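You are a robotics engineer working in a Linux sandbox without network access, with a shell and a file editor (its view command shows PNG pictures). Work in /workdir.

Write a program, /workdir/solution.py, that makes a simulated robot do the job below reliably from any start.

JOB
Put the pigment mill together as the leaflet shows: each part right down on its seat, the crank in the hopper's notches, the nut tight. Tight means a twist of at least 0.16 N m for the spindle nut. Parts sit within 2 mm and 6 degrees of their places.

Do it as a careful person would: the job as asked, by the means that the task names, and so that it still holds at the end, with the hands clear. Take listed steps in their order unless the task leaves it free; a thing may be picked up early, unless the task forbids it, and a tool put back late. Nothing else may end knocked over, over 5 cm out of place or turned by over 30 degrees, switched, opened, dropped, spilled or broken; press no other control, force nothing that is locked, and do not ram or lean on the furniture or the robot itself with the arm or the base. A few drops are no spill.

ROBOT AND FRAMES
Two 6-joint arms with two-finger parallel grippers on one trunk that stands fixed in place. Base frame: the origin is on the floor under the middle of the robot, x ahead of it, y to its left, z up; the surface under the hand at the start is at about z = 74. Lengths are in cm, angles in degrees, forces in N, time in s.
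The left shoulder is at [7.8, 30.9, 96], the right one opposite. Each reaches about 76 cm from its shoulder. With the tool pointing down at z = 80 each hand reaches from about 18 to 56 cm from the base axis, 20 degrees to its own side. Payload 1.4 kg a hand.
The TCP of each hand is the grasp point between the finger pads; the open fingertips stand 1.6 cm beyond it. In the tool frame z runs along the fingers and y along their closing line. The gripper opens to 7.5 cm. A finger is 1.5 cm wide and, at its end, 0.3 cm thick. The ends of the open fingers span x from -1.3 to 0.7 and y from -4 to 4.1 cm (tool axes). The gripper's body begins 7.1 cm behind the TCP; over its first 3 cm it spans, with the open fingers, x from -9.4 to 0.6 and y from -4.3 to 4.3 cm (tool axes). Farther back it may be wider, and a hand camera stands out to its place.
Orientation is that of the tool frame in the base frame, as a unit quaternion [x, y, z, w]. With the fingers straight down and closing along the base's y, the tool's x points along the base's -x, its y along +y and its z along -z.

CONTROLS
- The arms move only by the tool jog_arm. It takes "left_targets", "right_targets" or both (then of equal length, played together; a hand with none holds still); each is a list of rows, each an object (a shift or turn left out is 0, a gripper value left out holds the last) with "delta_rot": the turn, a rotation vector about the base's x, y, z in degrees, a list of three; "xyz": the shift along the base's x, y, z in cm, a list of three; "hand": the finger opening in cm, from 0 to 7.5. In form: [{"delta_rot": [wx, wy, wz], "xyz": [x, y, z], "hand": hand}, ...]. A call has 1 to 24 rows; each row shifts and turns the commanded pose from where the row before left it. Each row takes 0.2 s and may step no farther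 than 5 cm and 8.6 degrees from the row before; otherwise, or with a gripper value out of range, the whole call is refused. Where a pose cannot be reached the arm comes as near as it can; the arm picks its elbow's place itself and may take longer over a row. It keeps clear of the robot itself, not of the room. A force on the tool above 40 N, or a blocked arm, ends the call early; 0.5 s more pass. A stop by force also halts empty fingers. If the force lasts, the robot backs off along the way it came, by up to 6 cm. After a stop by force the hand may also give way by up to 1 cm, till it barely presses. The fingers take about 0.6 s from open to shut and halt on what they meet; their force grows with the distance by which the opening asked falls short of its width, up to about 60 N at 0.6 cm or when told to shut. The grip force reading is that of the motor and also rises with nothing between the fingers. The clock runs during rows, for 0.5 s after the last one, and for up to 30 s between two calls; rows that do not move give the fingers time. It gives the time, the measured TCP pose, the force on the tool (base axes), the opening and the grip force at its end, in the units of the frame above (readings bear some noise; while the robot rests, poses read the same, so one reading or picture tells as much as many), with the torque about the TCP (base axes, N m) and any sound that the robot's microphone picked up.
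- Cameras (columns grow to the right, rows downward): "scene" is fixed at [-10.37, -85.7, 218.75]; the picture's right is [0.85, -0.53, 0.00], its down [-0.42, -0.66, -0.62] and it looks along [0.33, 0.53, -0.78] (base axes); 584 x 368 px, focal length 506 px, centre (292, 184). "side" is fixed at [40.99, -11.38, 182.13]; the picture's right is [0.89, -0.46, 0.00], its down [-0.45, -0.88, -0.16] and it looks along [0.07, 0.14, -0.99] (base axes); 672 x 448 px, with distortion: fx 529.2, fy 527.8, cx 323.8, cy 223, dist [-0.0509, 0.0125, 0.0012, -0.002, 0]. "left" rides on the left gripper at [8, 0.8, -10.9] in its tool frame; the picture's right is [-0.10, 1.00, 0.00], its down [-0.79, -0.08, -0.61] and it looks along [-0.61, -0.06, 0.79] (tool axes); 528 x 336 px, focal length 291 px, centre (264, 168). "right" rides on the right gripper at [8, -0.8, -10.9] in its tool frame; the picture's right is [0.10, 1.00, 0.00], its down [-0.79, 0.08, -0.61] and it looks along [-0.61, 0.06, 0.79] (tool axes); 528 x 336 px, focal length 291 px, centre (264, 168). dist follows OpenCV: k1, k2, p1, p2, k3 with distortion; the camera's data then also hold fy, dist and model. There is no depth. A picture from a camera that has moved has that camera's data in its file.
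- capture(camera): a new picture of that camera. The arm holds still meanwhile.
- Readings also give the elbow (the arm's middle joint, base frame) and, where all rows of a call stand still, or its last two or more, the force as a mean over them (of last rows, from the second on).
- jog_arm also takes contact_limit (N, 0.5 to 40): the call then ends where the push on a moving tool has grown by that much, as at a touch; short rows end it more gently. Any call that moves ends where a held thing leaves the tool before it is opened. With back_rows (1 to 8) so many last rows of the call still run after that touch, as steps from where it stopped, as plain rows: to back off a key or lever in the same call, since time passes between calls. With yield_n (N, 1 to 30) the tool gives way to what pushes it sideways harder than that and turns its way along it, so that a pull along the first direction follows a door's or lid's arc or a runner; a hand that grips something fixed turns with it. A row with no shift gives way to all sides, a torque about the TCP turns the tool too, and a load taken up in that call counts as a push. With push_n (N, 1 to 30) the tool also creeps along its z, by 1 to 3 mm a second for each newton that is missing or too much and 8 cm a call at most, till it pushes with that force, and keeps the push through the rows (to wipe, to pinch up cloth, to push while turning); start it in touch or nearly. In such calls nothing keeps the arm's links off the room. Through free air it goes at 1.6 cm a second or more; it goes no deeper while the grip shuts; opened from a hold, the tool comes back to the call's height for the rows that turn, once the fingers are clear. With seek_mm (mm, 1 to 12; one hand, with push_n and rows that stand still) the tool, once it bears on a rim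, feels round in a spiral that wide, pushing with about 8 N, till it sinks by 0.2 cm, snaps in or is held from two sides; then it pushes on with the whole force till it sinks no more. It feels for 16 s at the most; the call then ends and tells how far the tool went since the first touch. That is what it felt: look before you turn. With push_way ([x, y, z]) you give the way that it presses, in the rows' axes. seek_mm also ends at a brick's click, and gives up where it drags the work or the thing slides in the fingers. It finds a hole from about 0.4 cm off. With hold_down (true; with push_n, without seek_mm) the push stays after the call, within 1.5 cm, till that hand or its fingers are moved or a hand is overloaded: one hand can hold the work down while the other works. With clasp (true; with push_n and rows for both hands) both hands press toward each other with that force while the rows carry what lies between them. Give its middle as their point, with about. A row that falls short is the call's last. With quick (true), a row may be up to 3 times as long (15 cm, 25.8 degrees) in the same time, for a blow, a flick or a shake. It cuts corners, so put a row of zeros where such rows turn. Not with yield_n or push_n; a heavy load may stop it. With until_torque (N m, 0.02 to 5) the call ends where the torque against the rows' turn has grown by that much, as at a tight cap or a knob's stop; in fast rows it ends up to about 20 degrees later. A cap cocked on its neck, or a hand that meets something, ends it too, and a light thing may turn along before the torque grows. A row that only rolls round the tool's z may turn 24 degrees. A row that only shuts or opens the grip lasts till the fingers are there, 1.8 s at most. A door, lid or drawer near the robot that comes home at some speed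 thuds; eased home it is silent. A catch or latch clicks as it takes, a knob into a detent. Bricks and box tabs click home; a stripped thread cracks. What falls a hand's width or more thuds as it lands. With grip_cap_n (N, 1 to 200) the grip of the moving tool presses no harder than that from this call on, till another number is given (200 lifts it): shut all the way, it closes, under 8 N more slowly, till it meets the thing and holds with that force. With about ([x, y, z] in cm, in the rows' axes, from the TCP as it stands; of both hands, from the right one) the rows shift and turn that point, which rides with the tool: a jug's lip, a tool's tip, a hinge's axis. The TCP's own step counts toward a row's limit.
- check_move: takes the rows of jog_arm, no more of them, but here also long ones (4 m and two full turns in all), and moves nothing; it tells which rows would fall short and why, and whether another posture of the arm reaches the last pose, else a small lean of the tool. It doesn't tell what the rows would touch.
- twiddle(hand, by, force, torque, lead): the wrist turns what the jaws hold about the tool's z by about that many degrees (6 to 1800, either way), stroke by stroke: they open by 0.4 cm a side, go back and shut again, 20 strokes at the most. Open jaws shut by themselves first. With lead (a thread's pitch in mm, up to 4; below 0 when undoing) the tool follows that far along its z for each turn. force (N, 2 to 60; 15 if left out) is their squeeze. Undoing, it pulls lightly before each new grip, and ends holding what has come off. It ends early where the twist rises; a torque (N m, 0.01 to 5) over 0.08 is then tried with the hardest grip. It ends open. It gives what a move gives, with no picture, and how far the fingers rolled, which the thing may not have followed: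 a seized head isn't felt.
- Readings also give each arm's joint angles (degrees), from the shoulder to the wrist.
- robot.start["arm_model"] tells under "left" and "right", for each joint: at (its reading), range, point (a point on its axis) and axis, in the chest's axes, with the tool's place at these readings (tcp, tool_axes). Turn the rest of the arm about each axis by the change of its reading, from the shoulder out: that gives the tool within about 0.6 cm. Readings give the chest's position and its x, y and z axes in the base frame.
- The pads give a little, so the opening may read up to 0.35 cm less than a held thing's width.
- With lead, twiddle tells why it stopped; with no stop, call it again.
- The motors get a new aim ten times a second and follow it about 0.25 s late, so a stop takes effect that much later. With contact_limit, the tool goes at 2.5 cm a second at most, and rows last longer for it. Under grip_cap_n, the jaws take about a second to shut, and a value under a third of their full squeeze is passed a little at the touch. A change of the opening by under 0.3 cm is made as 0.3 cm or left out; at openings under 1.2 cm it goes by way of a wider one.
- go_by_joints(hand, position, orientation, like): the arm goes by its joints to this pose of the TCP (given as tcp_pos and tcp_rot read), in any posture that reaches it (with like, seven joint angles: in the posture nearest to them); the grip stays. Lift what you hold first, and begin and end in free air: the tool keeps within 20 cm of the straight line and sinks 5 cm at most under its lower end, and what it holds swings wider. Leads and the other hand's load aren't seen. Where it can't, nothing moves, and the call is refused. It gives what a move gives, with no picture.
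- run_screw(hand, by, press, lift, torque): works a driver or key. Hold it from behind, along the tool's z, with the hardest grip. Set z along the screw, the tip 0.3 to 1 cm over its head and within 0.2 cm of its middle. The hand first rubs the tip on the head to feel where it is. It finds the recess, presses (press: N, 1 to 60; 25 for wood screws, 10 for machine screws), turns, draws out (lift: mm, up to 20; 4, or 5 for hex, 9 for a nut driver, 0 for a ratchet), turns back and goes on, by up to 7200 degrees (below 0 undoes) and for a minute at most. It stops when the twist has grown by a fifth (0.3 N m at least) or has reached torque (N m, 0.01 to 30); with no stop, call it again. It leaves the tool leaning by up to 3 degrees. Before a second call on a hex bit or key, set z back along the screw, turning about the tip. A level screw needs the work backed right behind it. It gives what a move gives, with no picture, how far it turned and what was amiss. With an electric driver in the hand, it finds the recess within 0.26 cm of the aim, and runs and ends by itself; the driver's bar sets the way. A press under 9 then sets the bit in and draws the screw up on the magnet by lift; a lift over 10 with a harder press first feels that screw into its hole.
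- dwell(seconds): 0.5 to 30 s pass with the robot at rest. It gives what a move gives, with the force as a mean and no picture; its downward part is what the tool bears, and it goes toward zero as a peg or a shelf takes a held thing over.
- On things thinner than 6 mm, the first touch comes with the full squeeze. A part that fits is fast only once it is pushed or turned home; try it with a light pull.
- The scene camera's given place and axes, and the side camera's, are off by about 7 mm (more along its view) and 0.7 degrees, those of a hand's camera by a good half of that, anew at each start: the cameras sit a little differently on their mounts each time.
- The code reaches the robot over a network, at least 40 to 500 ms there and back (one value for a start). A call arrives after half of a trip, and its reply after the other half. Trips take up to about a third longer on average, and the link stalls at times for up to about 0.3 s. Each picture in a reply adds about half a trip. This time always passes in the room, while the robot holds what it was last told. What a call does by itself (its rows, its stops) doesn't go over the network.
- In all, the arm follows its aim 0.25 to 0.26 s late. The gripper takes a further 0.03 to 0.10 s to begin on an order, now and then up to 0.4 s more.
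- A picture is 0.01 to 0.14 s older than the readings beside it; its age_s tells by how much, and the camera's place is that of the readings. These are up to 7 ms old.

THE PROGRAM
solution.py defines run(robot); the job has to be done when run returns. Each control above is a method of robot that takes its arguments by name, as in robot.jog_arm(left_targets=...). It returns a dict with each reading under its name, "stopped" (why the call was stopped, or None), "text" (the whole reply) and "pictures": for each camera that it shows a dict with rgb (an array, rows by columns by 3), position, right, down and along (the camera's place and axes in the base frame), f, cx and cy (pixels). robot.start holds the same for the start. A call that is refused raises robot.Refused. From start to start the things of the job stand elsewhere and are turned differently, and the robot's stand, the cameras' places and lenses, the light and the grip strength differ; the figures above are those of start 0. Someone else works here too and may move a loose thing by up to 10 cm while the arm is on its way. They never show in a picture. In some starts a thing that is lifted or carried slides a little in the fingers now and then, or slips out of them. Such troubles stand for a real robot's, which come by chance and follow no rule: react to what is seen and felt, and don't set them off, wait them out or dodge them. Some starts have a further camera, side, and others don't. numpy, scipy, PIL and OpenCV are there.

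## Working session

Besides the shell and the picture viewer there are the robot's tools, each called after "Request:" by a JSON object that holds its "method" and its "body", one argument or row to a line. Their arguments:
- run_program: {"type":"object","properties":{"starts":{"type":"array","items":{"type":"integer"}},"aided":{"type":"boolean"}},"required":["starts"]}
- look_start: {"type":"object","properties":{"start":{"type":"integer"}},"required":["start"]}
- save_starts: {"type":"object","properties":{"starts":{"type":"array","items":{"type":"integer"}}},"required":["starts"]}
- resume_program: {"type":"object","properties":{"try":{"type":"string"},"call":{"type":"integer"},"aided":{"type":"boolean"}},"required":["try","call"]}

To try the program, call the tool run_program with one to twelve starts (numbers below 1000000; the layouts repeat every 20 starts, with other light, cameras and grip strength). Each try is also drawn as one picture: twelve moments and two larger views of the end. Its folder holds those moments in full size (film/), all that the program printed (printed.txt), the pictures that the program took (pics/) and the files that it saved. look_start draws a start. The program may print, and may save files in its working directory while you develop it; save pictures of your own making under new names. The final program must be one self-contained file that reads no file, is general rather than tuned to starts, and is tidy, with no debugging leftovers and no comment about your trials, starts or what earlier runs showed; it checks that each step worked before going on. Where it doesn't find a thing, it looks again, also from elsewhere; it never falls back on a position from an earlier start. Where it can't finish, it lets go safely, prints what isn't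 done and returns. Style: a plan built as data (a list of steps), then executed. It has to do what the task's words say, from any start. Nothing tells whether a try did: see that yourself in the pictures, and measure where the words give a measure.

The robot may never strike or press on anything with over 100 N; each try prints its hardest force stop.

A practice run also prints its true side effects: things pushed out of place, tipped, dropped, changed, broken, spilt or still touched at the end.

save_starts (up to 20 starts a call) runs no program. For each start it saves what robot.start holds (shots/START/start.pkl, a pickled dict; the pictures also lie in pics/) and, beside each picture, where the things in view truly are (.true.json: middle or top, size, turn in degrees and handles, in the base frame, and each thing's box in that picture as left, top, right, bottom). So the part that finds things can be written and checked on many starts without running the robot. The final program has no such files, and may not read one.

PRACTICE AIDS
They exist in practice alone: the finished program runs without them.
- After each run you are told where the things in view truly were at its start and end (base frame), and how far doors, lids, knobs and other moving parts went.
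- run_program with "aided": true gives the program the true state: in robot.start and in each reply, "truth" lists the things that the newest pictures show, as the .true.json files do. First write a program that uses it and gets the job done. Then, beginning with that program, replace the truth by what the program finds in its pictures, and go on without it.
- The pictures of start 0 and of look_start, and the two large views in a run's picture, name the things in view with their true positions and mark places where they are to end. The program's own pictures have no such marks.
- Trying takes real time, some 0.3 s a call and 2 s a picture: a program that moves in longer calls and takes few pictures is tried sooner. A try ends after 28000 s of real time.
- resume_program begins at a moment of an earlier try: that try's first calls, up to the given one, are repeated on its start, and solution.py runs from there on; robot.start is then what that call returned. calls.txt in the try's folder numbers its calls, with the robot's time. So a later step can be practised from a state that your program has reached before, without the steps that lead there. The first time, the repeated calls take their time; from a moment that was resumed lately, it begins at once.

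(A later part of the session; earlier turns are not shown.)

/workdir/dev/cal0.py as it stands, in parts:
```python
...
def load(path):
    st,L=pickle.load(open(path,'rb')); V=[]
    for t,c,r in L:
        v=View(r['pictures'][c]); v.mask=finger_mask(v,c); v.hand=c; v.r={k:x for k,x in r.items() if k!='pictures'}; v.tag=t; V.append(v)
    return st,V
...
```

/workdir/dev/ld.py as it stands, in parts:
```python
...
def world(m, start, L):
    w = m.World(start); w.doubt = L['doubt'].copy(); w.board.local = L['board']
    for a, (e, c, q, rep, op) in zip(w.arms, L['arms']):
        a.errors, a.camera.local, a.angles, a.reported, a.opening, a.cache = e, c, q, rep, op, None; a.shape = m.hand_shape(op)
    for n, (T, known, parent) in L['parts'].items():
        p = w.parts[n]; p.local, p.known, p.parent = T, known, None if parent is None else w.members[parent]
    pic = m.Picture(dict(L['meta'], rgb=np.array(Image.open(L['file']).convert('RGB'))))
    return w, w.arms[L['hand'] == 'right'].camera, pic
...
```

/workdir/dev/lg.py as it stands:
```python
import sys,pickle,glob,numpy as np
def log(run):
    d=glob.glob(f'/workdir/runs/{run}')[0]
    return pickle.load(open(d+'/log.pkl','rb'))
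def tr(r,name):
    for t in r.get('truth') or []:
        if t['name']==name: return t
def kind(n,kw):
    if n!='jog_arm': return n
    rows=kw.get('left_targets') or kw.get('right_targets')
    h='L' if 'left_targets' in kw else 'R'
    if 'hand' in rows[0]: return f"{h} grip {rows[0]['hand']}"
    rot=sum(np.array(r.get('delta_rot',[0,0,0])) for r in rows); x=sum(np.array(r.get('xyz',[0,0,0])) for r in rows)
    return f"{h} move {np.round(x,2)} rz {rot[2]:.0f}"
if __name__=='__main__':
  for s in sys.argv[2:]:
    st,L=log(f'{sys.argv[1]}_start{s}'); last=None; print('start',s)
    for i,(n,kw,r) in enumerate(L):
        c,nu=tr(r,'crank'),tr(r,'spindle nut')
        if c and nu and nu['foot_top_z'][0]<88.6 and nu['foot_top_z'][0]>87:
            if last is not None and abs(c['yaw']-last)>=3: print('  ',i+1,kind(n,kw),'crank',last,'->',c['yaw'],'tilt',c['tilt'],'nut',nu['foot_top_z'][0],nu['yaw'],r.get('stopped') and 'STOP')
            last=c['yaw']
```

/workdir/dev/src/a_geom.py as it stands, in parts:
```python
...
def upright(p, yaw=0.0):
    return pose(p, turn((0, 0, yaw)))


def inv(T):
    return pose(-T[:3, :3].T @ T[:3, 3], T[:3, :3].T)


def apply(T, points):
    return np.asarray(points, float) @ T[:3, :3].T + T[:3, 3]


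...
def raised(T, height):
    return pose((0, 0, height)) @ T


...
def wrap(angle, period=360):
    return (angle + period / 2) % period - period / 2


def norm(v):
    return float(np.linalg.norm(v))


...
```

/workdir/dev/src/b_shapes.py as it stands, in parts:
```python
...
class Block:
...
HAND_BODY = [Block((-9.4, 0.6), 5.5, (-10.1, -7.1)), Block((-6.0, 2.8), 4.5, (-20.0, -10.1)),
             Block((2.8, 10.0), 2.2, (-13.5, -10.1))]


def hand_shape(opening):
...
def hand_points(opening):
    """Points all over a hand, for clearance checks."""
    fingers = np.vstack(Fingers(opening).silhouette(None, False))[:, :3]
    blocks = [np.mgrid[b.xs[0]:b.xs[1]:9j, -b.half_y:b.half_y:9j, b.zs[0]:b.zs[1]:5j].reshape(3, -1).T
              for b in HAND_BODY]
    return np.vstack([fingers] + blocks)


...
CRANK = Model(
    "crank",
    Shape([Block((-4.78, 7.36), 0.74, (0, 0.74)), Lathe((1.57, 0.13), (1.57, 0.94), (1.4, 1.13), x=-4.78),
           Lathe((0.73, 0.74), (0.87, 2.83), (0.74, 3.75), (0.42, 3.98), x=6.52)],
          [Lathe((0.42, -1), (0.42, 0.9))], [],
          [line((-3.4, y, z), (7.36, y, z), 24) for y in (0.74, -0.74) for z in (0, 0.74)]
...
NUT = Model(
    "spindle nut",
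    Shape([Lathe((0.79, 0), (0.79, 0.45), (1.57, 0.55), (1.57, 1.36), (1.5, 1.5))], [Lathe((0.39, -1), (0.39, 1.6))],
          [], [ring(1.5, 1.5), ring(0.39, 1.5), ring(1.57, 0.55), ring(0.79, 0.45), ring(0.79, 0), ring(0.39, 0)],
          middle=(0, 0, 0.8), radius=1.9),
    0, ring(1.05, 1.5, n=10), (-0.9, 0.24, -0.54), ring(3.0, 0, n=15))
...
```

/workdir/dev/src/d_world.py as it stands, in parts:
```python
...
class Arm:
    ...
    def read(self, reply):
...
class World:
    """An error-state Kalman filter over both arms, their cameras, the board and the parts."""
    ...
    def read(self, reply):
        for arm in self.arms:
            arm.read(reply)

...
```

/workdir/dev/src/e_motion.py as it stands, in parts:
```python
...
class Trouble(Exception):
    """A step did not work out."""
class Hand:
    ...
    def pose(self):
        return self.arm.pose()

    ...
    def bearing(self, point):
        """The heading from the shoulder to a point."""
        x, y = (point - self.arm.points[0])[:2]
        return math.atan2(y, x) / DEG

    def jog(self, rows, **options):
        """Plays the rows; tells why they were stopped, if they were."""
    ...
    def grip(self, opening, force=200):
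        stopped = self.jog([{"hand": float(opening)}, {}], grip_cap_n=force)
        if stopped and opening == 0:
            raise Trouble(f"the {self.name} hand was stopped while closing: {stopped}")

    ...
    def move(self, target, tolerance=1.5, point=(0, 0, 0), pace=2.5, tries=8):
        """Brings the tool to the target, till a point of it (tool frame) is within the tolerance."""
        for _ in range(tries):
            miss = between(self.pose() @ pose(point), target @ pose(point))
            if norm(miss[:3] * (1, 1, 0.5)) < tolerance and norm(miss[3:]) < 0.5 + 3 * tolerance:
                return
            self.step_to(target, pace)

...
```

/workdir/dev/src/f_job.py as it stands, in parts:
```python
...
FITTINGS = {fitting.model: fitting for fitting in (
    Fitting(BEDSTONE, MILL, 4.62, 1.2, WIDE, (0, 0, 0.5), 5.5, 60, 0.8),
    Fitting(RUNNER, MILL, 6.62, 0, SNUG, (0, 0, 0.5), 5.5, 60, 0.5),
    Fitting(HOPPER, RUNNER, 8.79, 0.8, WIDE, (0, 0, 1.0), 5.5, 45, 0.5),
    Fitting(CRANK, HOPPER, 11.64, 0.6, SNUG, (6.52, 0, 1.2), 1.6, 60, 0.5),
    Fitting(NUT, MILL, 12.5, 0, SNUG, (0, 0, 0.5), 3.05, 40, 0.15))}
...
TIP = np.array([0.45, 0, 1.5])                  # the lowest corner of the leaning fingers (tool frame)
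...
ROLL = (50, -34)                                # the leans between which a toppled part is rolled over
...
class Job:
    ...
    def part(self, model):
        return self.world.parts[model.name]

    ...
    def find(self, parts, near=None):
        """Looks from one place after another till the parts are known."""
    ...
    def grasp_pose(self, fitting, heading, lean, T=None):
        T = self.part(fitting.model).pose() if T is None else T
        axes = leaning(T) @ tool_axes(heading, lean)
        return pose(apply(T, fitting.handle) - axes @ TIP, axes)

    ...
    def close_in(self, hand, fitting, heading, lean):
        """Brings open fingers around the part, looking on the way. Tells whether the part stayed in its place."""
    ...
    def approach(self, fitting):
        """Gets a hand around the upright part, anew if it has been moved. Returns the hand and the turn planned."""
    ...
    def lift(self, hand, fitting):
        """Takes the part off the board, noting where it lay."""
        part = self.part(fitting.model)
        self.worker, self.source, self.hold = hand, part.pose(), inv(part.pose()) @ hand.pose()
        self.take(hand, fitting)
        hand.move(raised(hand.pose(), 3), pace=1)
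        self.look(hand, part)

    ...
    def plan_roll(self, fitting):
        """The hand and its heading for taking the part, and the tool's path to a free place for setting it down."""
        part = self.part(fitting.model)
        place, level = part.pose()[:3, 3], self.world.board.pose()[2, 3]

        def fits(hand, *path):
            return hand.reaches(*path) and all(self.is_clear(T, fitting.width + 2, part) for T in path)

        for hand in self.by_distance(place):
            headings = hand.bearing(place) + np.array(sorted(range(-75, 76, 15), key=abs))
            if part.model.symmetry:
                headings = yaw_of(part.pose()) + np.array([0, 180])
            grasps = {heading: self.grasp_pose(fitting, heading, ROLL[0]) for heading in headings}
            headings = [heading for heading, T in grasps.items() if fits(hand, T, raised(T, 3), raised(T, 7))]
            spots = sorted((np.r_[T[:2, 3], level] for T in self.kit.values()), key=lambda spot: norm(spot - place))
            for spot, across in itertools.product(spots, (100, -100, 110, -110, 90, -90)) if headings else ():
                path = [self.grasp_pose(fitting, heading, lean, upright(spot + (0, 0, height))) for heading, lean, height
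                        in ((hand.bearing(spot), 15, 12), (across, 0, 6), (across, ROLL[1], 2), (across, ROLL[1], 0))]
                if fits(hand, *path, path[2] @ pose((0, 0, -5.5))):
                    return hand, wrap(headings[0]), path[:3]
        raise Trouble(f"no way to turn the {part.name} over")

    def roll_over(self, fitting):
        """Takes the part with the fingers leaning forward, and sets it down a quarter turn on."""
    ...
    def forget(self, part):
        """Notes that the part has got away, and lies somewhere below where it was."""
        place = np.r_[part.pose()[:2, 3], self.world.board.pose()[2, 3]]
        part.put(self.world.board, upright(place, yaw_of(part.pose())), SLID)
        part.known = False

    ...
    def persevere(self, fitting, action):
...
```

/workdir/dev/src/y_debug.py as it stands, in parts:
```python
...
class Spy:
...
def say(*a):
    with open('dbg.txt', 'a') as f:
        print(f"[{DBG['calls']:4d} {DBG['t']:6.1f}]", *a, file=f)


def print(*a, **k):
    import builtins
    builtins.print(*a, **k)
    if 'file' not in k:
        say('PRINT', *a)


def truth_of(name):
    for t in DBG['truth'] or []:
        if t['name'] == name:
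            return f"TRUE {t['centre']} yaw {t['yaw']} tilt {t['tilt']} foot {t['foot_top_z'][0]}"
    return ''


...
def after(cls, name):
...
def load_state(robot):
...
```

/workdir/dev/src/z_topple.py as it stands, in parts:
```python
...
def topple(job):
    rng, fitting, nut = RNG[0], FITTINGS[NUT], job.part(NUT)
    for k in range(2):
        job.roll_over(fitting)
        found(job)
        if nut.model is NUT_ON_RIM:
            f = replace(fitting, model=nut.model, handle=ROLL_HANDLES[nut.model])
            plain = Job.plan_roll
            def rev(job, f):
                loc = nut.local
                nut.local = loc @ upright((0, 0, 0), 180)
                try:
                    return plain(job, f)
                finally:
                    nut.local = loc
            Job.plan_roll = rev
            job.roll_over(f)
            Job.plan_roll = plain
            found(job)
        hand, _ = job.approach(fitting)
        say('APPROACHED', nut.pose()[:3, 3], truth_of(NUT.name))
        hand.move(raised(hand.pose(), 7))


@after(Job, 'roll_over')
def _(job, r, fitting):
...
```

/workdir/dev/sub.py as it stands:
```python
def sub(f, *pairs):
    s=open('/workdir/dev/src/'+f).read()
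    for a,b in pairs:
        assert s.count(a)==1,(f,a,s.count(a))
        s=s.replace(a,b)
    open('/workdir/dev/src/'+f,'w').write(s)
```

Request:
{"method": "resume_program", "body": {
  "try": "023_start121",
  "call": 301,
  "aided": true
}}

```text
start 121: the program crashed; ended at 335 s after 29 calls; force stops 0; side effects: none; picture: runs/027_start121/film.png
truly, at the start (base frame, cm): bedstone middle [52.0, 15.0, 76.3], turned -70.0 degrees; runner stone middle [52.0, -18.5, 76.8], turned -55.0 degrees; copper hopper middle [52.8, 25.5, 77.0], turned -30.0 degrees; crank middle [59.8, -29.0, 78.1], turned -90.0 degrees; spindle nut middle [51.4, -29.0, 76.0], turned -90.0 degrees
truly, at the end (base frame, cm): bedstone middle [54.5, -2.1, 80.9], turned -90.0 degrees; runner stone middle [54.5, -2.0, 83.4], turned -10.0 degrees; copper hopper middle [54.5, -2.0, 85.8], turned -99.0 degrees; crank middle [54.4, -2.5, 88.9], turned -99.0 degrees; spindle nut middle [52.7, -27.2, 76.0], turned -86.0 degrees; mill base middle [54.5, -2.0, 82.3], turned -90.0 degrees; kit board middle [57.8, -2.0, 75.0], turned -90.0 degrees; leaflet middle [83.2, -6.3, 87.3], turned -96.0 degrees
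Traceback (most recent call last):
  File "solution.py", line 1912, in run
    topple(job)
    ~~~~~~^^^^^
  File "solution.py", line 1877, in topple
    job.roll_over(fitting)
    ~~~~~~~~~~~~~^^^^^^^^^
  File "solution.py", line 1727, in g
    r = f(self, *a, **k)
  File "solution.py", line 1256, in roll_over
    hand.travel(path[0], self.safe_height())
    ~~~~~~~~~~~^^^^^^^^^^^^^^^^^^^^^^^^^^^^^
  File "solution.py", line 946, in travel
    self.move(target, tolerance)
    ~~~~~~~~~^^^^^^^^^^^^^^^^^^^
  File "solution.py", line 933, in move
    self.step_to(target, pace)
    ~~~~~~~~~~~~^^^^^^^^^^^^^^
  File "solution.py", line 925, in step_to
    raise Trouble(f"the {self.name} hand was stopped: {stopped}")
<run_path>.Trouble: the right hand was stopped: stopped in row 6 (right hand): the held thing left the tool; the commanded pose is now the measured one
```

```bash
cd /workdir/dev; python3 - <<'E'
from sub import sub
sub('z_topple.py',("""    for k in range(2):
        job.roll_over(fitting)
""","""    def once():
        job.find([nut], nut.pose()[:3, 3])
        if nut.model is NUT:
            job.roll_over(fitting)
"""),("""        hand.move(raised(hand.pose(), 7))
""","""        hand.move(raised(hand.pose(), 7))
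    for k in range(3):
        job.persevere(fitting, once)
"""))
E
./mkd.sh y_state.py z_topple.py
```

```text
1916 solution.py
```

Request:
{"method": "resume_program", "body": {
  "try": "023_start121",
  "call": 301,
  "aided": true
}}

```text
start 121: the program ran to its end; ended at 711 s after 334 calls; force stops 0; side effects: none; picture: runs/028_start121/film.png
truly, at the start (base frame, cm): bedstone middle [52.0, 15.0, 76.3], turned -70.0 degrees; runner stone middle [52.0, -18.5, 76.8], turned -55.0 degrees; copper hopper middle [52.8, 25.5, 77.0], turned -30.0 degrees; crank middle [59.8, -29.0, 78.1], turned -90.0 degrees; spindle nut middle [51.4, -29.0, 76.0], turned -90.0 degrees
truly, at the end (base frame, cm): bedstone middle [54.5, -2.0, 80.9], turned -91.0 degrees; runner stone middle [54.5, -2.0, 83.4], turned -16.0 degrees; copper hopper middle [54.5, -2.0, 85.8], turned -109.0 degrees; crank middle [54.4, -2.3, 89.3], turned -113.0 degrees; spindle nut middle [51.8, -30.4, 76.0], turned 24.0 degrees; mill base middle [54.4, -1.9, 82.3], turned -90.0 degrees; kit board middle [57.8, -2.0, 75.0], turned -90.0 degrees; leaflet middle [83.2, -6.3, 87.3], turned -96.0 degrees
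```

```bash
cd /workdir/runs; d=$(ls -d 0*| tail -1); echo $d; grep -E "DROP|FOUND|ROLL|APPROACHED|S:spin|no roll|STOPPED|PRINT|SOUND" $d/dbg.txt | cut -c1-230
```

```text
028_start121
[ 302  306.0] PLANROLL right 2.753679061708368 [ 51.19 -27.81  78.18] 0 TRUE [51.4, -29.0, 76.0] yaw -90.0 tilt 0 foot 75.3
[ 341  348.9] ROLLED TRUE [50.9, -30.2, 76.9] yaw 10.0 tilt 90 foot 74.9
[ 346  356.8] 5 right find mill 0.57 beds 0.60 runn 0.39 copp 0.28! cran 0.23! S:spin 0.62
[ 350  363.2] 6 right find mill 0.58 beds 0.64 runn 0.47 copp 0.38 cran 0.25! S:spin 0.61
[ 354  370.7] 7 right find mill 0.73 S:spin 0.71@[ 52.6 -29.   74.8] y-78 t0
[ 354  370.7] FOUND 2 [ 52.62 -29.03  74.83] -78 TRUE [50.9, -30.2, 76.9] yaw 10.0 tilt 90 foot 74.9
[ 354  370.7] PLANROLL right -77.97902641890329 [ 51.19 -27.81  79.17] 2 TRUE [50.9, -30.2, 76.9] yaw 10.0 tilt 90 foot 74.9
[ 391  416.9] ROLLED TRUE [51.3, -30.7, 76.0] yaw 174.0 tilt 0 foot 75.3
[ 396  424.8] 13 right find mill 0.55 beds 0.46 runn 0.34! copp 0.19! cran 0.19! S:spin 0.73@[ 52.8 -29.8  74.9] y97 t0
[ 396  424.8] FOUND 0 [ 52.79 -29.85  74.89] 97 TRUE [51.3, -30.7, 76.0] yaw 174.0 tilt 0 foot 75.3
[ 414  444.2] APPROACHED [ 52.52 -29.91  74.89] TRUE [51.3, -30.7, 76.0] yaw 174.0 tilt 0 foot 75.3
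[ 415  445.4] PLANROLL right 0.09642932850621833 [ 51.19 -27.81  78.38] 0 TRUE [51.3, -30.7, 76.0] yaw 174.0 tilt 0 foot 75.3
[ 458  488.7] ROLLED TRUE [50.8, -29.6, 76.8] yaw -171.0 tilt 90 foot 74.9
[ 463  496.7] 23 right find mill 0.56 beds 0.61 runn 0.37 copp 0.25! cran 0.23! S:spin 0.62@[ 52.8 -28.6  73.6] y-83 t0
[ 463  496.7] FOUND 2 [ 52.77 -28.57  73.59] -83 TRUE [50.8, -29.6, 76.8] yaw -171.0 tilt 90 foot 74.9
[ 463  496.7] PLANROLL right -82.71101321877654 [ 51.19 -27.81  79.23] 2 TRUE [50.8, -29.6, 76.8] yaw -171.0 tilt 90 foot 74.9
[ 464  496.7] 24 left watch mill 0.54 beds 0.58 runn 0.42 copp 0.33! cran 0.24! spin 0.26! S:spin 0.46
[ 501  545.3] ROLLED TRUE [51.2, -30.5, 76.0] yaw 92.0 tilt 0 foot 75.3
[ 505  552.4] 29 right find mill 0.54 beds 0.54 runn 0.31! copp 0.18! cran 0.18! S:spin 0.77@[ 52.4 -29.7  74.9] y105 t0
[ 505  552.4] FOUND 0 [ 52.43 -29.68  74.93] 105 TRUE [51.2, -30.5, 76.0] yaw 92.0 tilt 0 foot 75.3
[ 523  572.7] APPROACHED [ 52.46 -29.31  74.89] TRUE [51.2, -30.5, 76.0] yaw 92.0 tilt 0 foot 75.3
[ 524  573.9] PLANROLL right 0.8406927145238399 [ 51.19 -27.81  78.46] 0 TRUE [51.2, -30.5, 76.0] yaw 92.0 tilt 0 foot 75.3
[ 558  611.0] ROLLED TRUE [51.2, -29.8, 76.9] yaw -171.0 tilt 90 foot 74.9
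[ 563  618.8] 39 right find mill 0.58 beds 0.56 runn 0.41 copp 0.26! cran 0.22! S:spin 0.63
[ 567  625.9] 40 right find mill 0.61 beds 0.65 runn 0.48 copp 0.39 cran 0.23! S:spin 0.57
[ 571  633.4] 41 right find mill 0.66 runn 0.13? copp 0.13? cran 0.13? S:spin 0.68@[ 52.1 -28.9  75. ] y-78 t0
[ 571  633.4] FOUND 2 [ 52.1  -28.87  74.98] -78 TRUE [51.2, -29.8, 76.9] yaw -171.0 tilt 90 foot 74.9
[ 571  633.4] PLANROLL right -78.48657182613829 [ 51.19 -27.81  79.32] 2 TRUE [51.2, -29.8, 76.9] yaw -171.0 tilt 90 foot 74.9
[ 610  680.5] ROLLED TRUE [51.8, -30.4, 76.0] yaw 24.0 tilt 0 foot 75.3
[ 615  688.4] 47 right find mill 0.59 beds 0.55 runn 0.38 copp 0.23! cran 0.23! S:spin 0.75@[ 52.7 -29.7  75. ] y98 t0
[ 615  688.4] FOUND 0 [ 52.71 -29.72  75.01] 98 TRUE [51.8, -30.4, 76.0] yaw 24.0 tilt 0 foot 75.3
[ 634  709.3] APPROACHED [ 52.58 -29.64  75.03] TRUE [51.8, -30.4, 76.0] yaw 24.0 tilt 0 foot 75.3
```

```bash
cd /workdir/dev; cat k4.py; python3 k4.py 028_start121 0 48 | cut -c1-250
```

```text
from lg import *
import sys
st,L=log(sys.argv[1])
for i in range(int(sys.argv[2])-1,int(sys.argv[3])):
    n,kw,r=L[i]
    T={t['name'][:4]:t for t in r.get('truth') or []}
    print(i+1,kind(n,kw)[:44].ljust(44),r.get('right_tcp_pos'),r.get('right_wrist_force'),r.get('right_grip_width'),' '.join(f"{k} {T[k]['centre'][:3]} y{T[k]['yaw']:.0f} t{T[k]['tilt']}" for k in ('mill','cran','spin') if k in T))Traceback (most recent call last):
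  File "/workdir/dev/k4.py", line 3, in <module>
    st,L=log(sys.argv[1])
         ~~~^^^^^^^^^^^^^
  File "/workdir/dev/lg.py", line 4, in log
    return pickle.load(open(d+'/log.pkl','rb'))
                       ~~~~^^^^^^^^^^^^^^^^^^^
FileNotFoundError: [Errno 2] No such file or directory: '/workdir/runs/028_start121/log.pkl'
```

```bash
cd /workdir/runs/028_start121; ls; head -14 dbg.txt | cut -c1-200; sed -n 300,350p calls.txt | cut -c1-200
```

```text
calls.txt
dbg.txt
film
film.png
pics
printed.txt
solution.py
v000_l_watch.jpg
v001_r_approach.jpg
v002_r_approach.jpg
v003_r_approach.jpg
v004_r_lift.jpg
v005_r_find.jpg
v006_r_find.jpg
v007_r_find.jpg
v008_l_watch.jpg
v009_r_approach.jpg
v010_r_approach.jpg
v011_r_approach.jpg
v012_r_lift.jpg
v013_r_find.jpg
v014_l_watch.jpg
v015_r_approach.jpg
v016_r_approach.jpg
v017_r_approach.jpg
v018_l_watch.jpg
v019_r_approach.jpg
v020_r_approach.jpg
v021_r_approach.jpg
v022_r_lift.jpg
v023_r_find.jpg
v024_l_watch.jpg
v025_r_approach.jpg
v026_r_approach.jpg
v027_r_approach.jpg
v028_r_lift.jpg
v029_r_find.jpg
v030_l_watch.jpg
v031_r_approach.jpg
v032_r_approach.jpg
v033_r_approach.jpg
v034_l_watch.jpg
v035_r_approach.jpg
v036_r_approach.jpg
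v037_r_approach.jpg
v038_r_lift.jpg
v039_r_find.jpg
v040_r_find.jpg
v041_r_find.jpg
v042_l_watch.jpg
v043_r_approach.jpg
v044_r_approach.jpg
v045_r_approach.jpg
v046_r_lift.jpg
v047_r_find.jpg
v048_l_watch.jpg
v049_r_approach.jpg
v050_r_approach.jpg
v051_r_approach.jpg
[ 302  306.0] PLANROLL right 2.753679061708368 [ 51.19 -27.81  78.18] 0 TRUE [51.4, -29.0, 76.0] yaw -90.0 tilt 0 foot 75.3
[ 303  306.0] 0 left watch mill 0.66 beds 0.52 runn 0.65 copp 0.65 cran 0.66 spin 0.49
[ 309  313.5] 1 right approach mill 0.53/0.71 Y:spin -4 spin 0.60
[ 315  319.1] 2 right approach spin 0.66
[ 319  322.4] 3 right approach spin 0.68
[ 325  328.9] 4 right lift spin 0.73
[ 338  345.1]     sink 0.13 behind 0.54 [ -4.6  -29.48] [-5.2 -1.3  5.1]
[ 341  348.9] ROLLED TRUE [50.9, -30.2, 76.9] yaw 10.0 tilt 90 foot 74.9
[ 346  356.8] 5 right find mill 0.57 beds 0.60 runn 0.39 copp 0.28! cran 0.23! S:spin 0.62
[ 350  363.2] 6 right find mill 0.58 beds 0.64 runn 0.47 copp 0.38 cran 0.25! S:spin 0.61
[ 354  370.7] 7 right find mill 0.73 S:spin 0.71@[ 52.6 -29.   74.8] y-78 t0
[ 354  370.7] FOUND 2 [ 52.62 -29.03  74.83] -78 TRUE [50.9, -30.2, 76.9] yaw 10.0 tilt 90 foot 74.9
[ 354  370.7] PLANROLL right -77.97902641890329 [ 51.19 -27.81  79.17] 2 TRUE [50.9, -30.2, 76.9] yaw 10.0 tilt 90 foot 74.9
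[ 355  370.7] 8 left watch mill 0.46/0.56 beds 0.60 runn 0.43 copp 0.34! cran 0.25! spin 0.56
300 304.3 s capture
301 304.9 s capture
302 306.0 s jog_arm
303 306.2 s capture
304 307.8 s jog_arm
305 310.3 s jog_arm
306 311.9 s jog_arm
307 312.7 s jog_arm
308 313.5 s jog_arm
309 313.6 s capture
310 315.9 s jog_arm
311 316.7 s jog_arm
312 317.5 s jog_arm
313 318.3 s jog_arm
314 319.1 s jog_arm
315 319.2 s capture
316 320.9 s jog_arm
317 321.7 s jog_arm
318 322.4 s jog_arm
319 322.6 s capture
320 324.2 s jog_arm
321 325.1 s jog_arm
322 326.9 s jog_arm
323 328.1 s jog_arm
324 328.9 s jog_arm
325 329.0 s capture
326 331.0 s jog_arm
327 335.0 s jog_arm
328 335.8 s jog_arm
329 336.7 s jog_arm
330 338.5 s jog_arm
331 339.3 s jog_arm
332 340.1 s jog_arm
333 340.9 s jog_arm
334 341.7 s jog_arm
335 342.6 s jog_arm
336 343.4 s jog_arm
337 344.2 s jog_arm
338 345.1 s jog_arm
339 346.3 s jog_arm
340 347.3 s jog_arm
341 348.9 s jog_arm
342 351.1 s jog_arm
343 355.1 s jog_arm
344 355.9 s jog_arm
345 356.8 s jog_arm
346 356.9 s capture
347 361.6 s jog_arm
348 362.4 s jog_arm
349 363.2 s jog_arm
350 363.4 s capture
```

View /workdir/runs/028_start121/film.png

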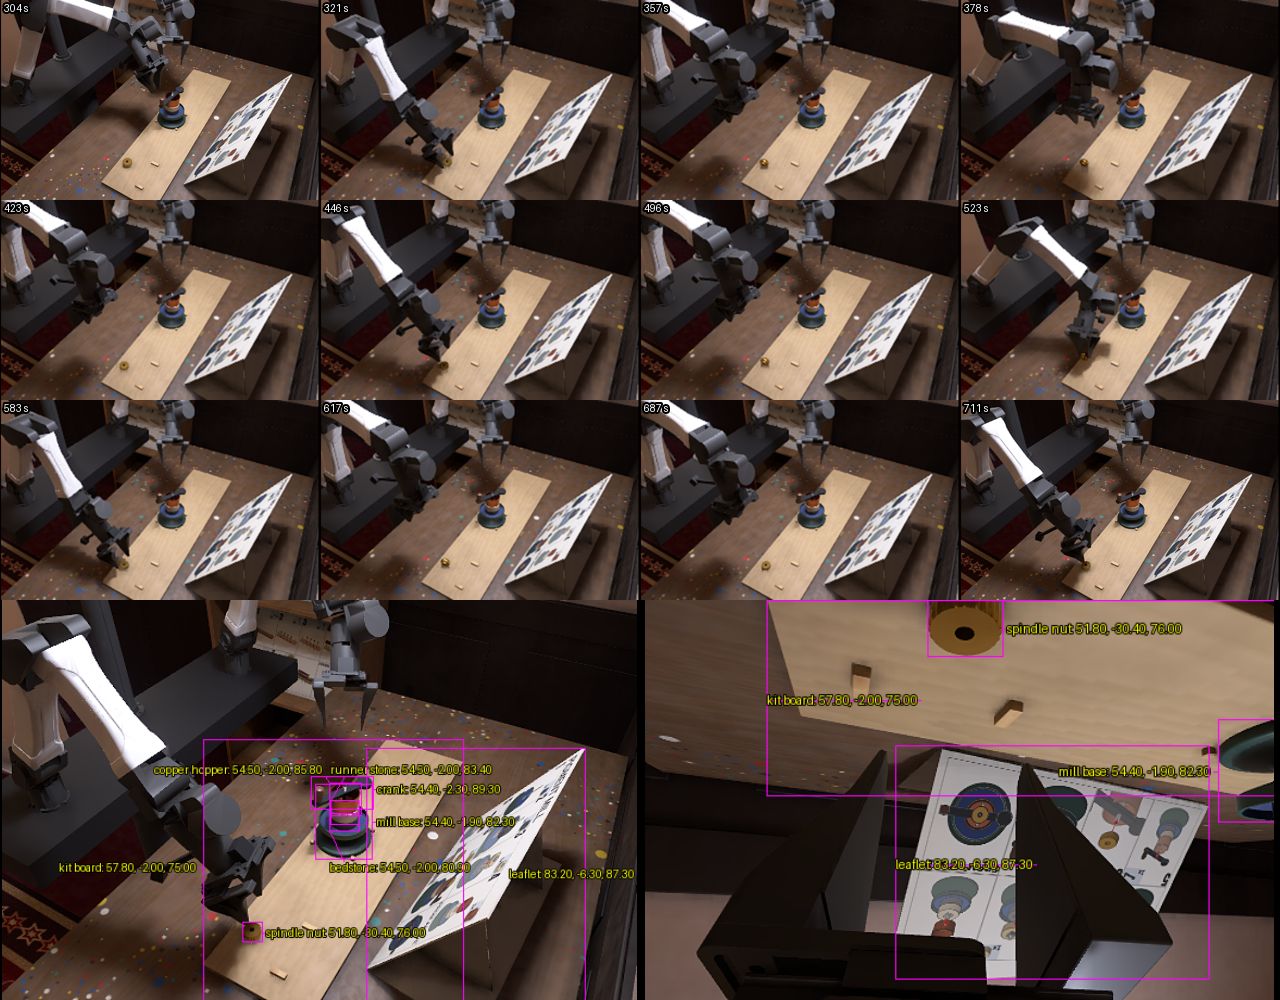

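```bash
cd /workdir/dev; export OMP_NUM_THREADS=1 OPENBLAS_NUM_THREADS=1; cat > /tmp/t.py <<'E'
import pickle,sys
src=''.join(open('/workdir/dev/src/'+f).read() for f in 'a_geom.py b_shapes.py c_vision.py d_world.py e_motion.py f_job.py g_plan.py'.split())
exec(src)
np.set_printoptions(suppress=True,precision=1)
start,LOG=pickle.load(open('/workdir/runs/026_start73/log.pkl','rb'))
w=World(start)
a=w.arms[1]
print(apply(inv(a.tool),a.points)); print(np.array(a.axes)@a.tool[:3,:3])
E
python3 /tmp/t.py; ls ../runs/028_start121/film; python3 - <<'E'
from PIL import Image
import glob
fs=sorted(glob.glob('/workdir/runs/028_start121/film/*'))
print(Image.open(fs[0]).size)
E
```

```text
[[ 21.8 -11.2  10.1]
 [ 19.9 -10.4   6. ]
 [ 18.6  -9.6 -20.3]
 [ -4.4   0.1 -24. ]
 [ -8.    1.5 -16.6]
 [ -4.4   0.  -13.1]]
[[-0.   0.  -1. ]
 [ 0.4  0.9  0. ]
 [ 0.4  0.9  0. ]
 [ 0.4  0.9  0. ]
 [ 0.9 -0.4 -0. ]
 [ 0.   0.   1. ]]
00_304s.png
01_321s.png
02_357s.png
03_378s.png
04_423s.png
05_446s.png
06_496s.png
07_523s.png
08_583s.png
09_617s.png
10_687s.png
11_711s.png
(640, 400)
```

```bash
cd /workdir/runs/028_start121; python3 - <<'E'
from PIL import Image
fs=['v005_r_find.jpg','v006_r_find.jpg','v007_r_find.jpg','v023_r_find.jpg']
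W,H=Image.open(fs[0]).size
im=Image.new('RGB',(W*2,H*2))
for i,f in enumerate(fs): im.paste(Image.open(f),(i%2*W,i//2*H))
im=im.resize((1600,int(1600*H/W)))
im.save('/tmp/m.png')
E
ls pics | head -20
```

```text
337_left.json
337_left.png
339_left.json
339_left.png
345_right.json
345_right.png
351_right.json
351_right.png
356_right.json
356_right.png
362_right.json
362_right.png
385_right.json
385_right.png
389_right.json
389_right.png
393_right.json
393_right.png
394_left.json
394_left.png
```

View /tmp/m.png

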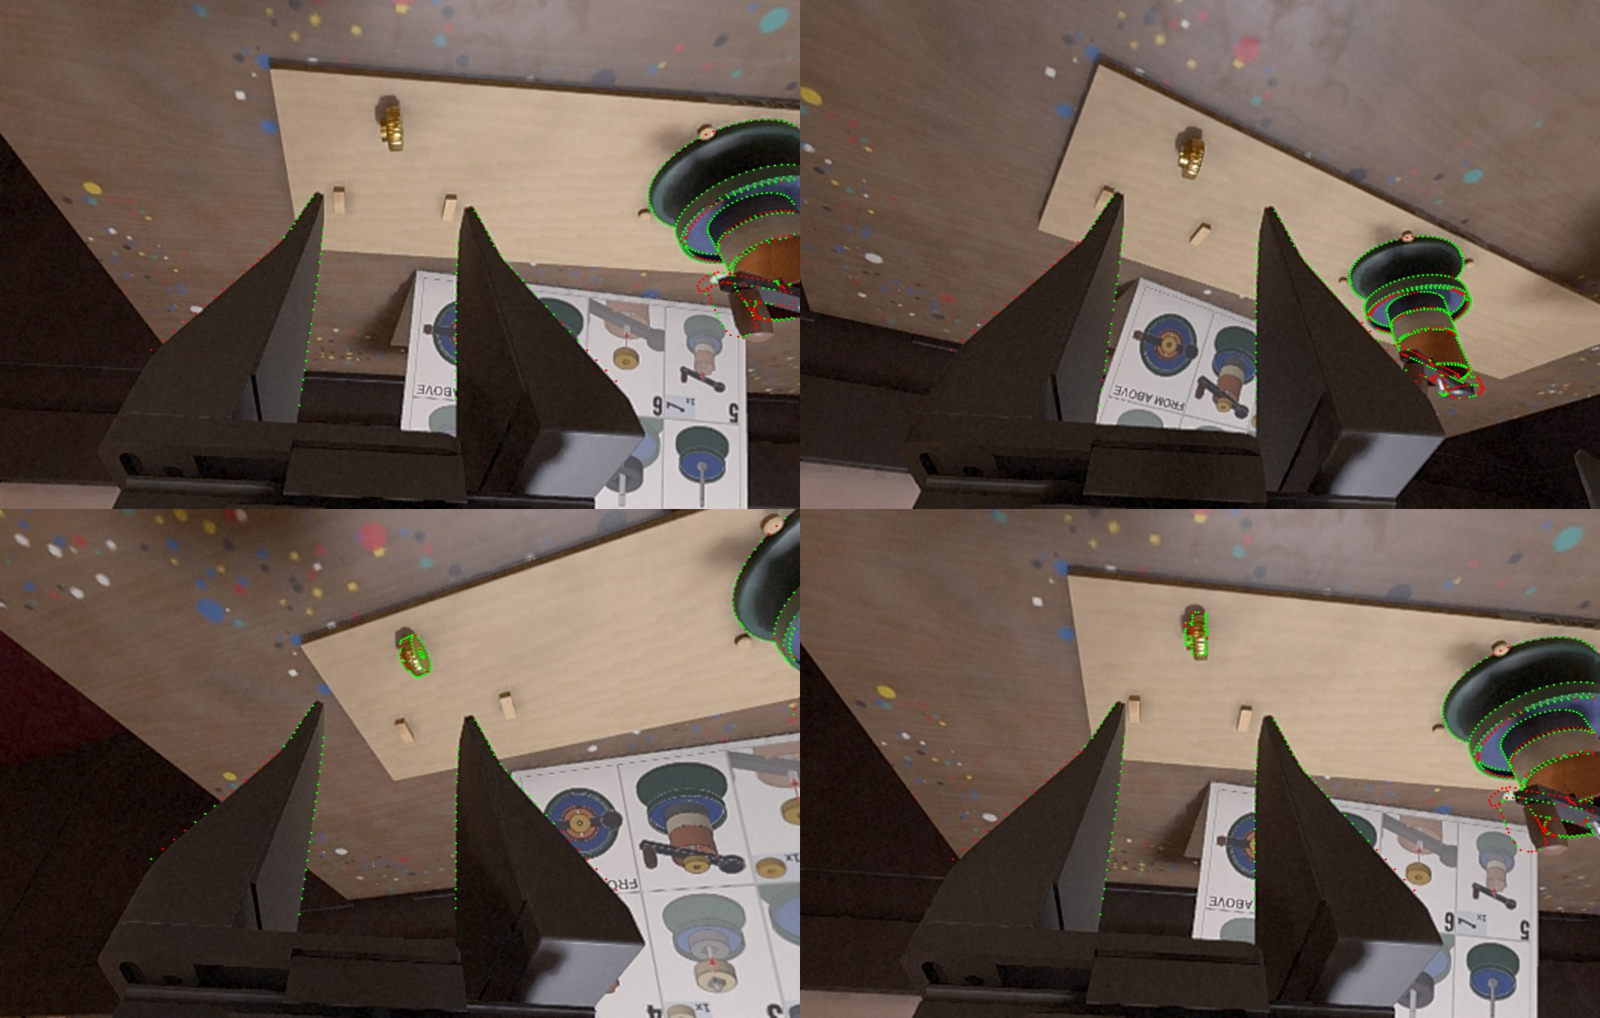

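```bash
cd /workdir/dev; python3 - <<'E'
s=open('src/f_job.py').read()
a=s.index("            spots = sorted((np.r_"); b=s.index('        raise Trouble(f"no way to turn the')
new='''            for spot in spots if headings else ():
                stations = (hand.bearing(spot), 15, 12), (hand.side * 100, 0, 6), (hand.side * 100, ROLL[1], 2)
                path = [self.grasp_pose(fitting, *way, upright(spot + (0, 0, z))) for *way, z in stations]
                if fits(hand, *path, raised(path[-1], -2), path[-1] @ pose((0, 0, -5.5))):
                    return hand, wrap(headings[0]), path
'''
s=s[:a]+new+s[b:]
s=s.replace("""        place, level = part.pose()[:3, 3], self.world.board.pose()[2, 3]
""","""        place, level = part.pose()[:3, 3], self.world.board.pose()[2, 3]
        spots = sorted((np.r_[T[:2, 3], level] for T in self.kit.values()), key=lambda spot: norm(spot - place))
""")
open('src/f_job.py','w').write(s)
from sub import sub
sub('b_shapes.py',("""             Block((2.8, 10.0), 2.2, (-13.5, -10.1))]
""","""             Block((2.8, 10.0), 2.2, (-13.5, -10.1))]
WRIST = Block((-9.0, 0.5), 5.0, (-29.0, -13.0))
"""),("              for b in HAND_BODY]","              for b in HAND_BODY + [WRIST]]"))
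E
sed -n '/SAVED 4/,/SAVED 5/p' ../runs/023_start121/dbg.txt | head -24 | cut -c1-200
cat > src/z_topple.py <<'E'


@after(Job, 'roll_over')
def _(job, r, fitting):
    say('ROLLED', truth_of(NUT.name), truth_of(CRANK.name))


@after(Job, 'plan_roll')
def _(job, r, fitting):
    say('PLANROLL', r[0].name, r[1], r[2][2][:3, 3], job.part(NUT).models.index(job.part(NUT).model), truth_of(NUT.name))


def run(robot):
    job = load_state(Spy(robot))
    nut = job.part(NUT)
    job.worker = job.hands[1]
    job.worker.grip(7.5)
    job.forget(nut)
    job.persevere(FITTINGS[NUT], lambda: job.approach(FITTINGS[NUT]))
    say('APPROACHED', nut.pose()[:3, 3], truth_of(NUT.name))
E
./mkd.sh y_state.py z_topple.py
```

```text
[ 301  304.2] SAVED 4
[ 301  304.2] PLAN spindle nut right [14.44 40.   10.  ] TRUE [51.4, -29.0, 76.0] yaw -90.0 tilt 0 foot 75.3
[ 302  304.2] 76 left watch mill 0.68 beds 0.52 runn 0.66 copp 0.65 cran 0.66 spin 0.53
[ 308  313.0] 77 right approach mill 0.55/0.66 beds 0.36 runn 0.51 Y:spin -4 spin 0.60/0.68
[ 315  319.3] 78 right approach mill 0.59 beds 0.44 runn 0.49 spin 0.65/0.71
[ 318  321.8] 79 right approach mill 0.54/0.70 spin 0.62/0.71
[ 326  329.4] 80 right carry mill 0.60 beds 0.42 runn 0.53 spin 0.67
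[ 327  332.8]    STOPPED stopped in row 7 (right hand): the held thing left the tool; the commanded pose is now the
[ 327  332.8] PRINT Trouble with the spindle nut: the right hand was stopped: stopped in row 7 (right hand): the held thing left the tool; the commanded pose is now the measured one.
[ 334  340.2] 81 right find mill 0.72 beds 0.53 runn 0.69 copp 0.70 cran 0.71 S:spin 0.55@[ 54.8 -31.7  74.8] y-3 t0
[ 334  340.2] PLAN spindle nut right [ 9.36 40.   20.  ] TRUE [53.1, -32.9, 76.0] yaw 133.0 tilt 180 foot 75.3
[ 335  340.2] 82 left watch mill 0.66 beds 0.54 runn 0.65 copp 0.65 cran 0.68 spin 0.24! S:spin 0.00
[ 341  347.7] 83 right approach mill 0.48 Y:spin -3 spin 0.23/0.48
[ 348  353.8] 84 right approach spin 0.50
[ 352  357.1] 85 right approach spin 0.54
[ 365  369.7] 86 right carry spin 0.45/0.42
[ 370  377.1] 87 right confirm mill 0.54 runn 0.56 copp 0.57 cran 0.64 spin 0.46
[ 371  377.1] 88 left confirm mill 0.63 beds 0.51 runn 0.65 copp 0.64 cran 0.70 spin 0.23!
[ 371  377.1]    spindle nut rel [ 0.02 -0.18 16.14] yaw 18.7 (mill 1.9) tilt [-0.79  0.5 ] TRUE [54.8, -2.0, 92.5] yaw 153.0 tilt 172 foot 91.4 F [-0.8 -1.2 -0.8] w 3.08
[ 377  382.5] 89 right confirm mill 0.57 runn 0.58 copp 0.58 cran 0.64 spin 0.47
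[ 378  382.5] 90 left confirm mill 0.64 beds 0.50 runn 0.66 copp 0.66 cran 0.70 spin 0.20?
[ 378  382.5]    spindle nut rel [-0.08 -0.13 14.53] yaw 18.4 (mill 1.9) tilt [ 0.43 -0.38] TRUE [54.7, -2.0, 90.8] yaw 154.0 tilt 175 foot 89.9 F [-3.  -1.9 -2.7] w 3.08
[ 382  386.2] 91 right confirm mill 0.61 runn 0.62 copp 0.63 cran 0.67 spin 0.51
[ 383  386.2] 92 left confirm mill 0.64 beds 0.51 runn 0.66 copp 0.65 cran 0.68 spin 0.28?
1884 solution.py
```

Request:
{"method": "resume_program", "body": {
  "try": "023_start121",
  "call": 328,
  "aided": true
}}

```text
start 121: the program ran to its end; ended at 362 s after 28 calls; force stops 0; side effects: none; picture: runs/029_start121/film.png
truly, at the start (base frame, cm): bedstone middle [52.0, 15.0, 76.3], turned -70.0 degrees; runner stone middle [52.0, -18.5, 76.8], turned -55.0 degrees; copper hopper middle [52.8, 25.5, 77.0], turned -30.0 degrees; crank middle [59.8, -29.0, 78.1], turned -90.0 degrees; spindle nut middle [51.4, -29.0, 76.0], turned -90.0 degrees
truly, at the end (base frame, cm): bedstone middle [54.5, -2.1, 80.9], turned -90.0 degrees; runner stone middle [54.5, -2.0, 83.4], turned -10.0 degrees; copper hopper middle [54.5, -2.0, 85.8], turned -99.0 degrees; crank middle [54.4, -2.5, 88.9], turned -99.0 degrees; spindle nut middle [51.0, -28.8, 76.0], turned -91.0 degrees; mill base middle [54.5, -2.0, 82.3], turned -90.0 degrees; kit board middle [57.8, -2.0, 75.0], turned -90.0 degrees; leaflet middle [83.2, -6.3, 87.3], turned -96.0 degrees
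```

```bash
cd /workdir/runs; d=$(ls -d 0*| tail -1); echo $d; cat $d/dbg.txt | cut -c1-230
```

```text
029_start121
[ 303  335.8]    SOUND heard: thud
[ 307  339.1] 0 right find mill 0.71 beds 0.58 runn 0.67 copp 0.68 cran 0.70 S:spin 0.72@[ 52.9 -27.6  74.7] y-4 t0
[ 307  339.1] PLAN spindle nut right [14.44 40.   10.  ] TRUE [51.0, -28.8, 76.0] yaw -91.0 tilt 0 foot 75.3
[ 308  339.1] 1 left watch mill 0.67 beds 0.55 runn 0.65 copp 0.65 cran 0.67 spin 0.54
[ 314  348.9] 2 right approach mill 0.62/0.68 beds 0.41 runn 0.36 Y:spin -4 spin 0.63
[ 320  354.1] 3 right approach mill 0.57/0.63 beds 0.49 runn 0.43 spin 0.66
[ 328  360.8] 4 right approach mill 0.55 beds 0.25? spin 0.65
[ 329  362.4] APPROACHED [ 52.71 -27.54  74.77] TRUE [51.0, -28.8, 76.0] yaw -91.0 tilt 0 foot 75.3
```

```bash
cd /workdir/dev; cat > src/z_topple.py <<'E'


@after(Job, 'roll_over')
def _(job, r, fitting):
    say('ROLLED', truth_of(NUT.name), truth_of(CRANK.name))


@after(Job, 'plan_roll')
def _(job, r, fitting):
    say('PLANROLL', r[0].name, r[1], r[2][2][:3, 3], job.part(NUT).models.index(job.part(NUT).model), truth_of(NUT.name))


def run(robot):
    job = load_state(Spy(robot))
    nut, fitting, hand = job.part(NUT), FITTINGS[NUT], job.hands[1]

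    def flip(spot, last):
        job.find([nut], nut.pose()[:3, 3])
        if nut.model is NUT and job.close_in(hand, fitting, hand.bearing(nut.pose()[:3, 3]), 58):
            job.lift(hand, fitting)
            for h, l, z in ((0, 15, 12), (-105, 0, 6), (-105, last, 3.5)):
                hand.move(job.grasp_pose(fitting, h, l, upright((*spot, 75.3 + z))), 0.4, TIP)
            hand.grip(6)
            hand.jog([{}] * 4)
            say('DROPPED', truth_of(NUT.name))
            job.forget(nut)
        hand_, _ = job.approach(fitting)
        say('APPROACHED', nut.pose()[:3, 3], truth_of(NUT.name))
        hand_.move(raised(hand_.pose(), 7))

    for spot, last in (((52, -22), -50), ((53, -17), -55), ((49, -30), -48), ((44, -25), -55)):
        job.persevere(fitting, lambda: flip(spot, last))
E
./mkd.sh y_state.py z_topple.py
```

```text
1896 solution.py
```

Request:
{"method": "resume_program", "body": {
  "try": "023_start121",
  "call": 301,
  "aided": true
}}

```text
start 121: the program ran to its end; ended at 1925 s after 1247 calls; force stops 0; side effects: none; picture: runs/030_start121/film.png
truly, at the start (base frame, cm): bedstone middle [52.0, 15.0, 76.3], turned -70.0 degrees; runner stone middle [52.0, -18.5, 76.8], turned -55.0 degrees; copper hopper middle [52.8, 25.5, 77.0], turned -30.0 degrees; crank middle [59.8, -29.0, 78.1], turned -90.0 degrees; spindle nut middle [51.4, -29.0, 76.0], turned -90.0 degrees
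truly, at the end (base frame, cm): bedstone middle [54.5, -2.1, 80.9], turned -90.0 degrees; runner stone middle [54.5, -2.0, 83.4], turned -10.0 degrees; copper hopper middle [54.5, -2.0, 85.8], turned -99.0 degrees; crank middle [54.4, -2.5, 88.9], turned -99.0 degrees; spindle nut middle [52.7, -29.0, 76.0], turned -116.0 degrees; mill base middle [54.5, -2.0, 82.3], turned -90.0 degrees; kit board middle [57.8, -2.0, 75.0], turned -90.0 degrees; leaflet middle [83.2, -6.3, 87.3], turned -96.0 degrees
Trouble with the spindle nut: the spindle nut is not in the right hand.
Trouble with the spindle nut: the right hand was stopped: stopped in row 4 (right hand): the held thing left the tool; the commanded pose is now the measured one.
Trouble with the spindle nut: the right hand was stopped: stopped in row 3 (right hand): the held thing left the tool; the commanded pose is now the measured one.
Trouble with the spindle nut: the spindle nut does not stay where it is seen.
```

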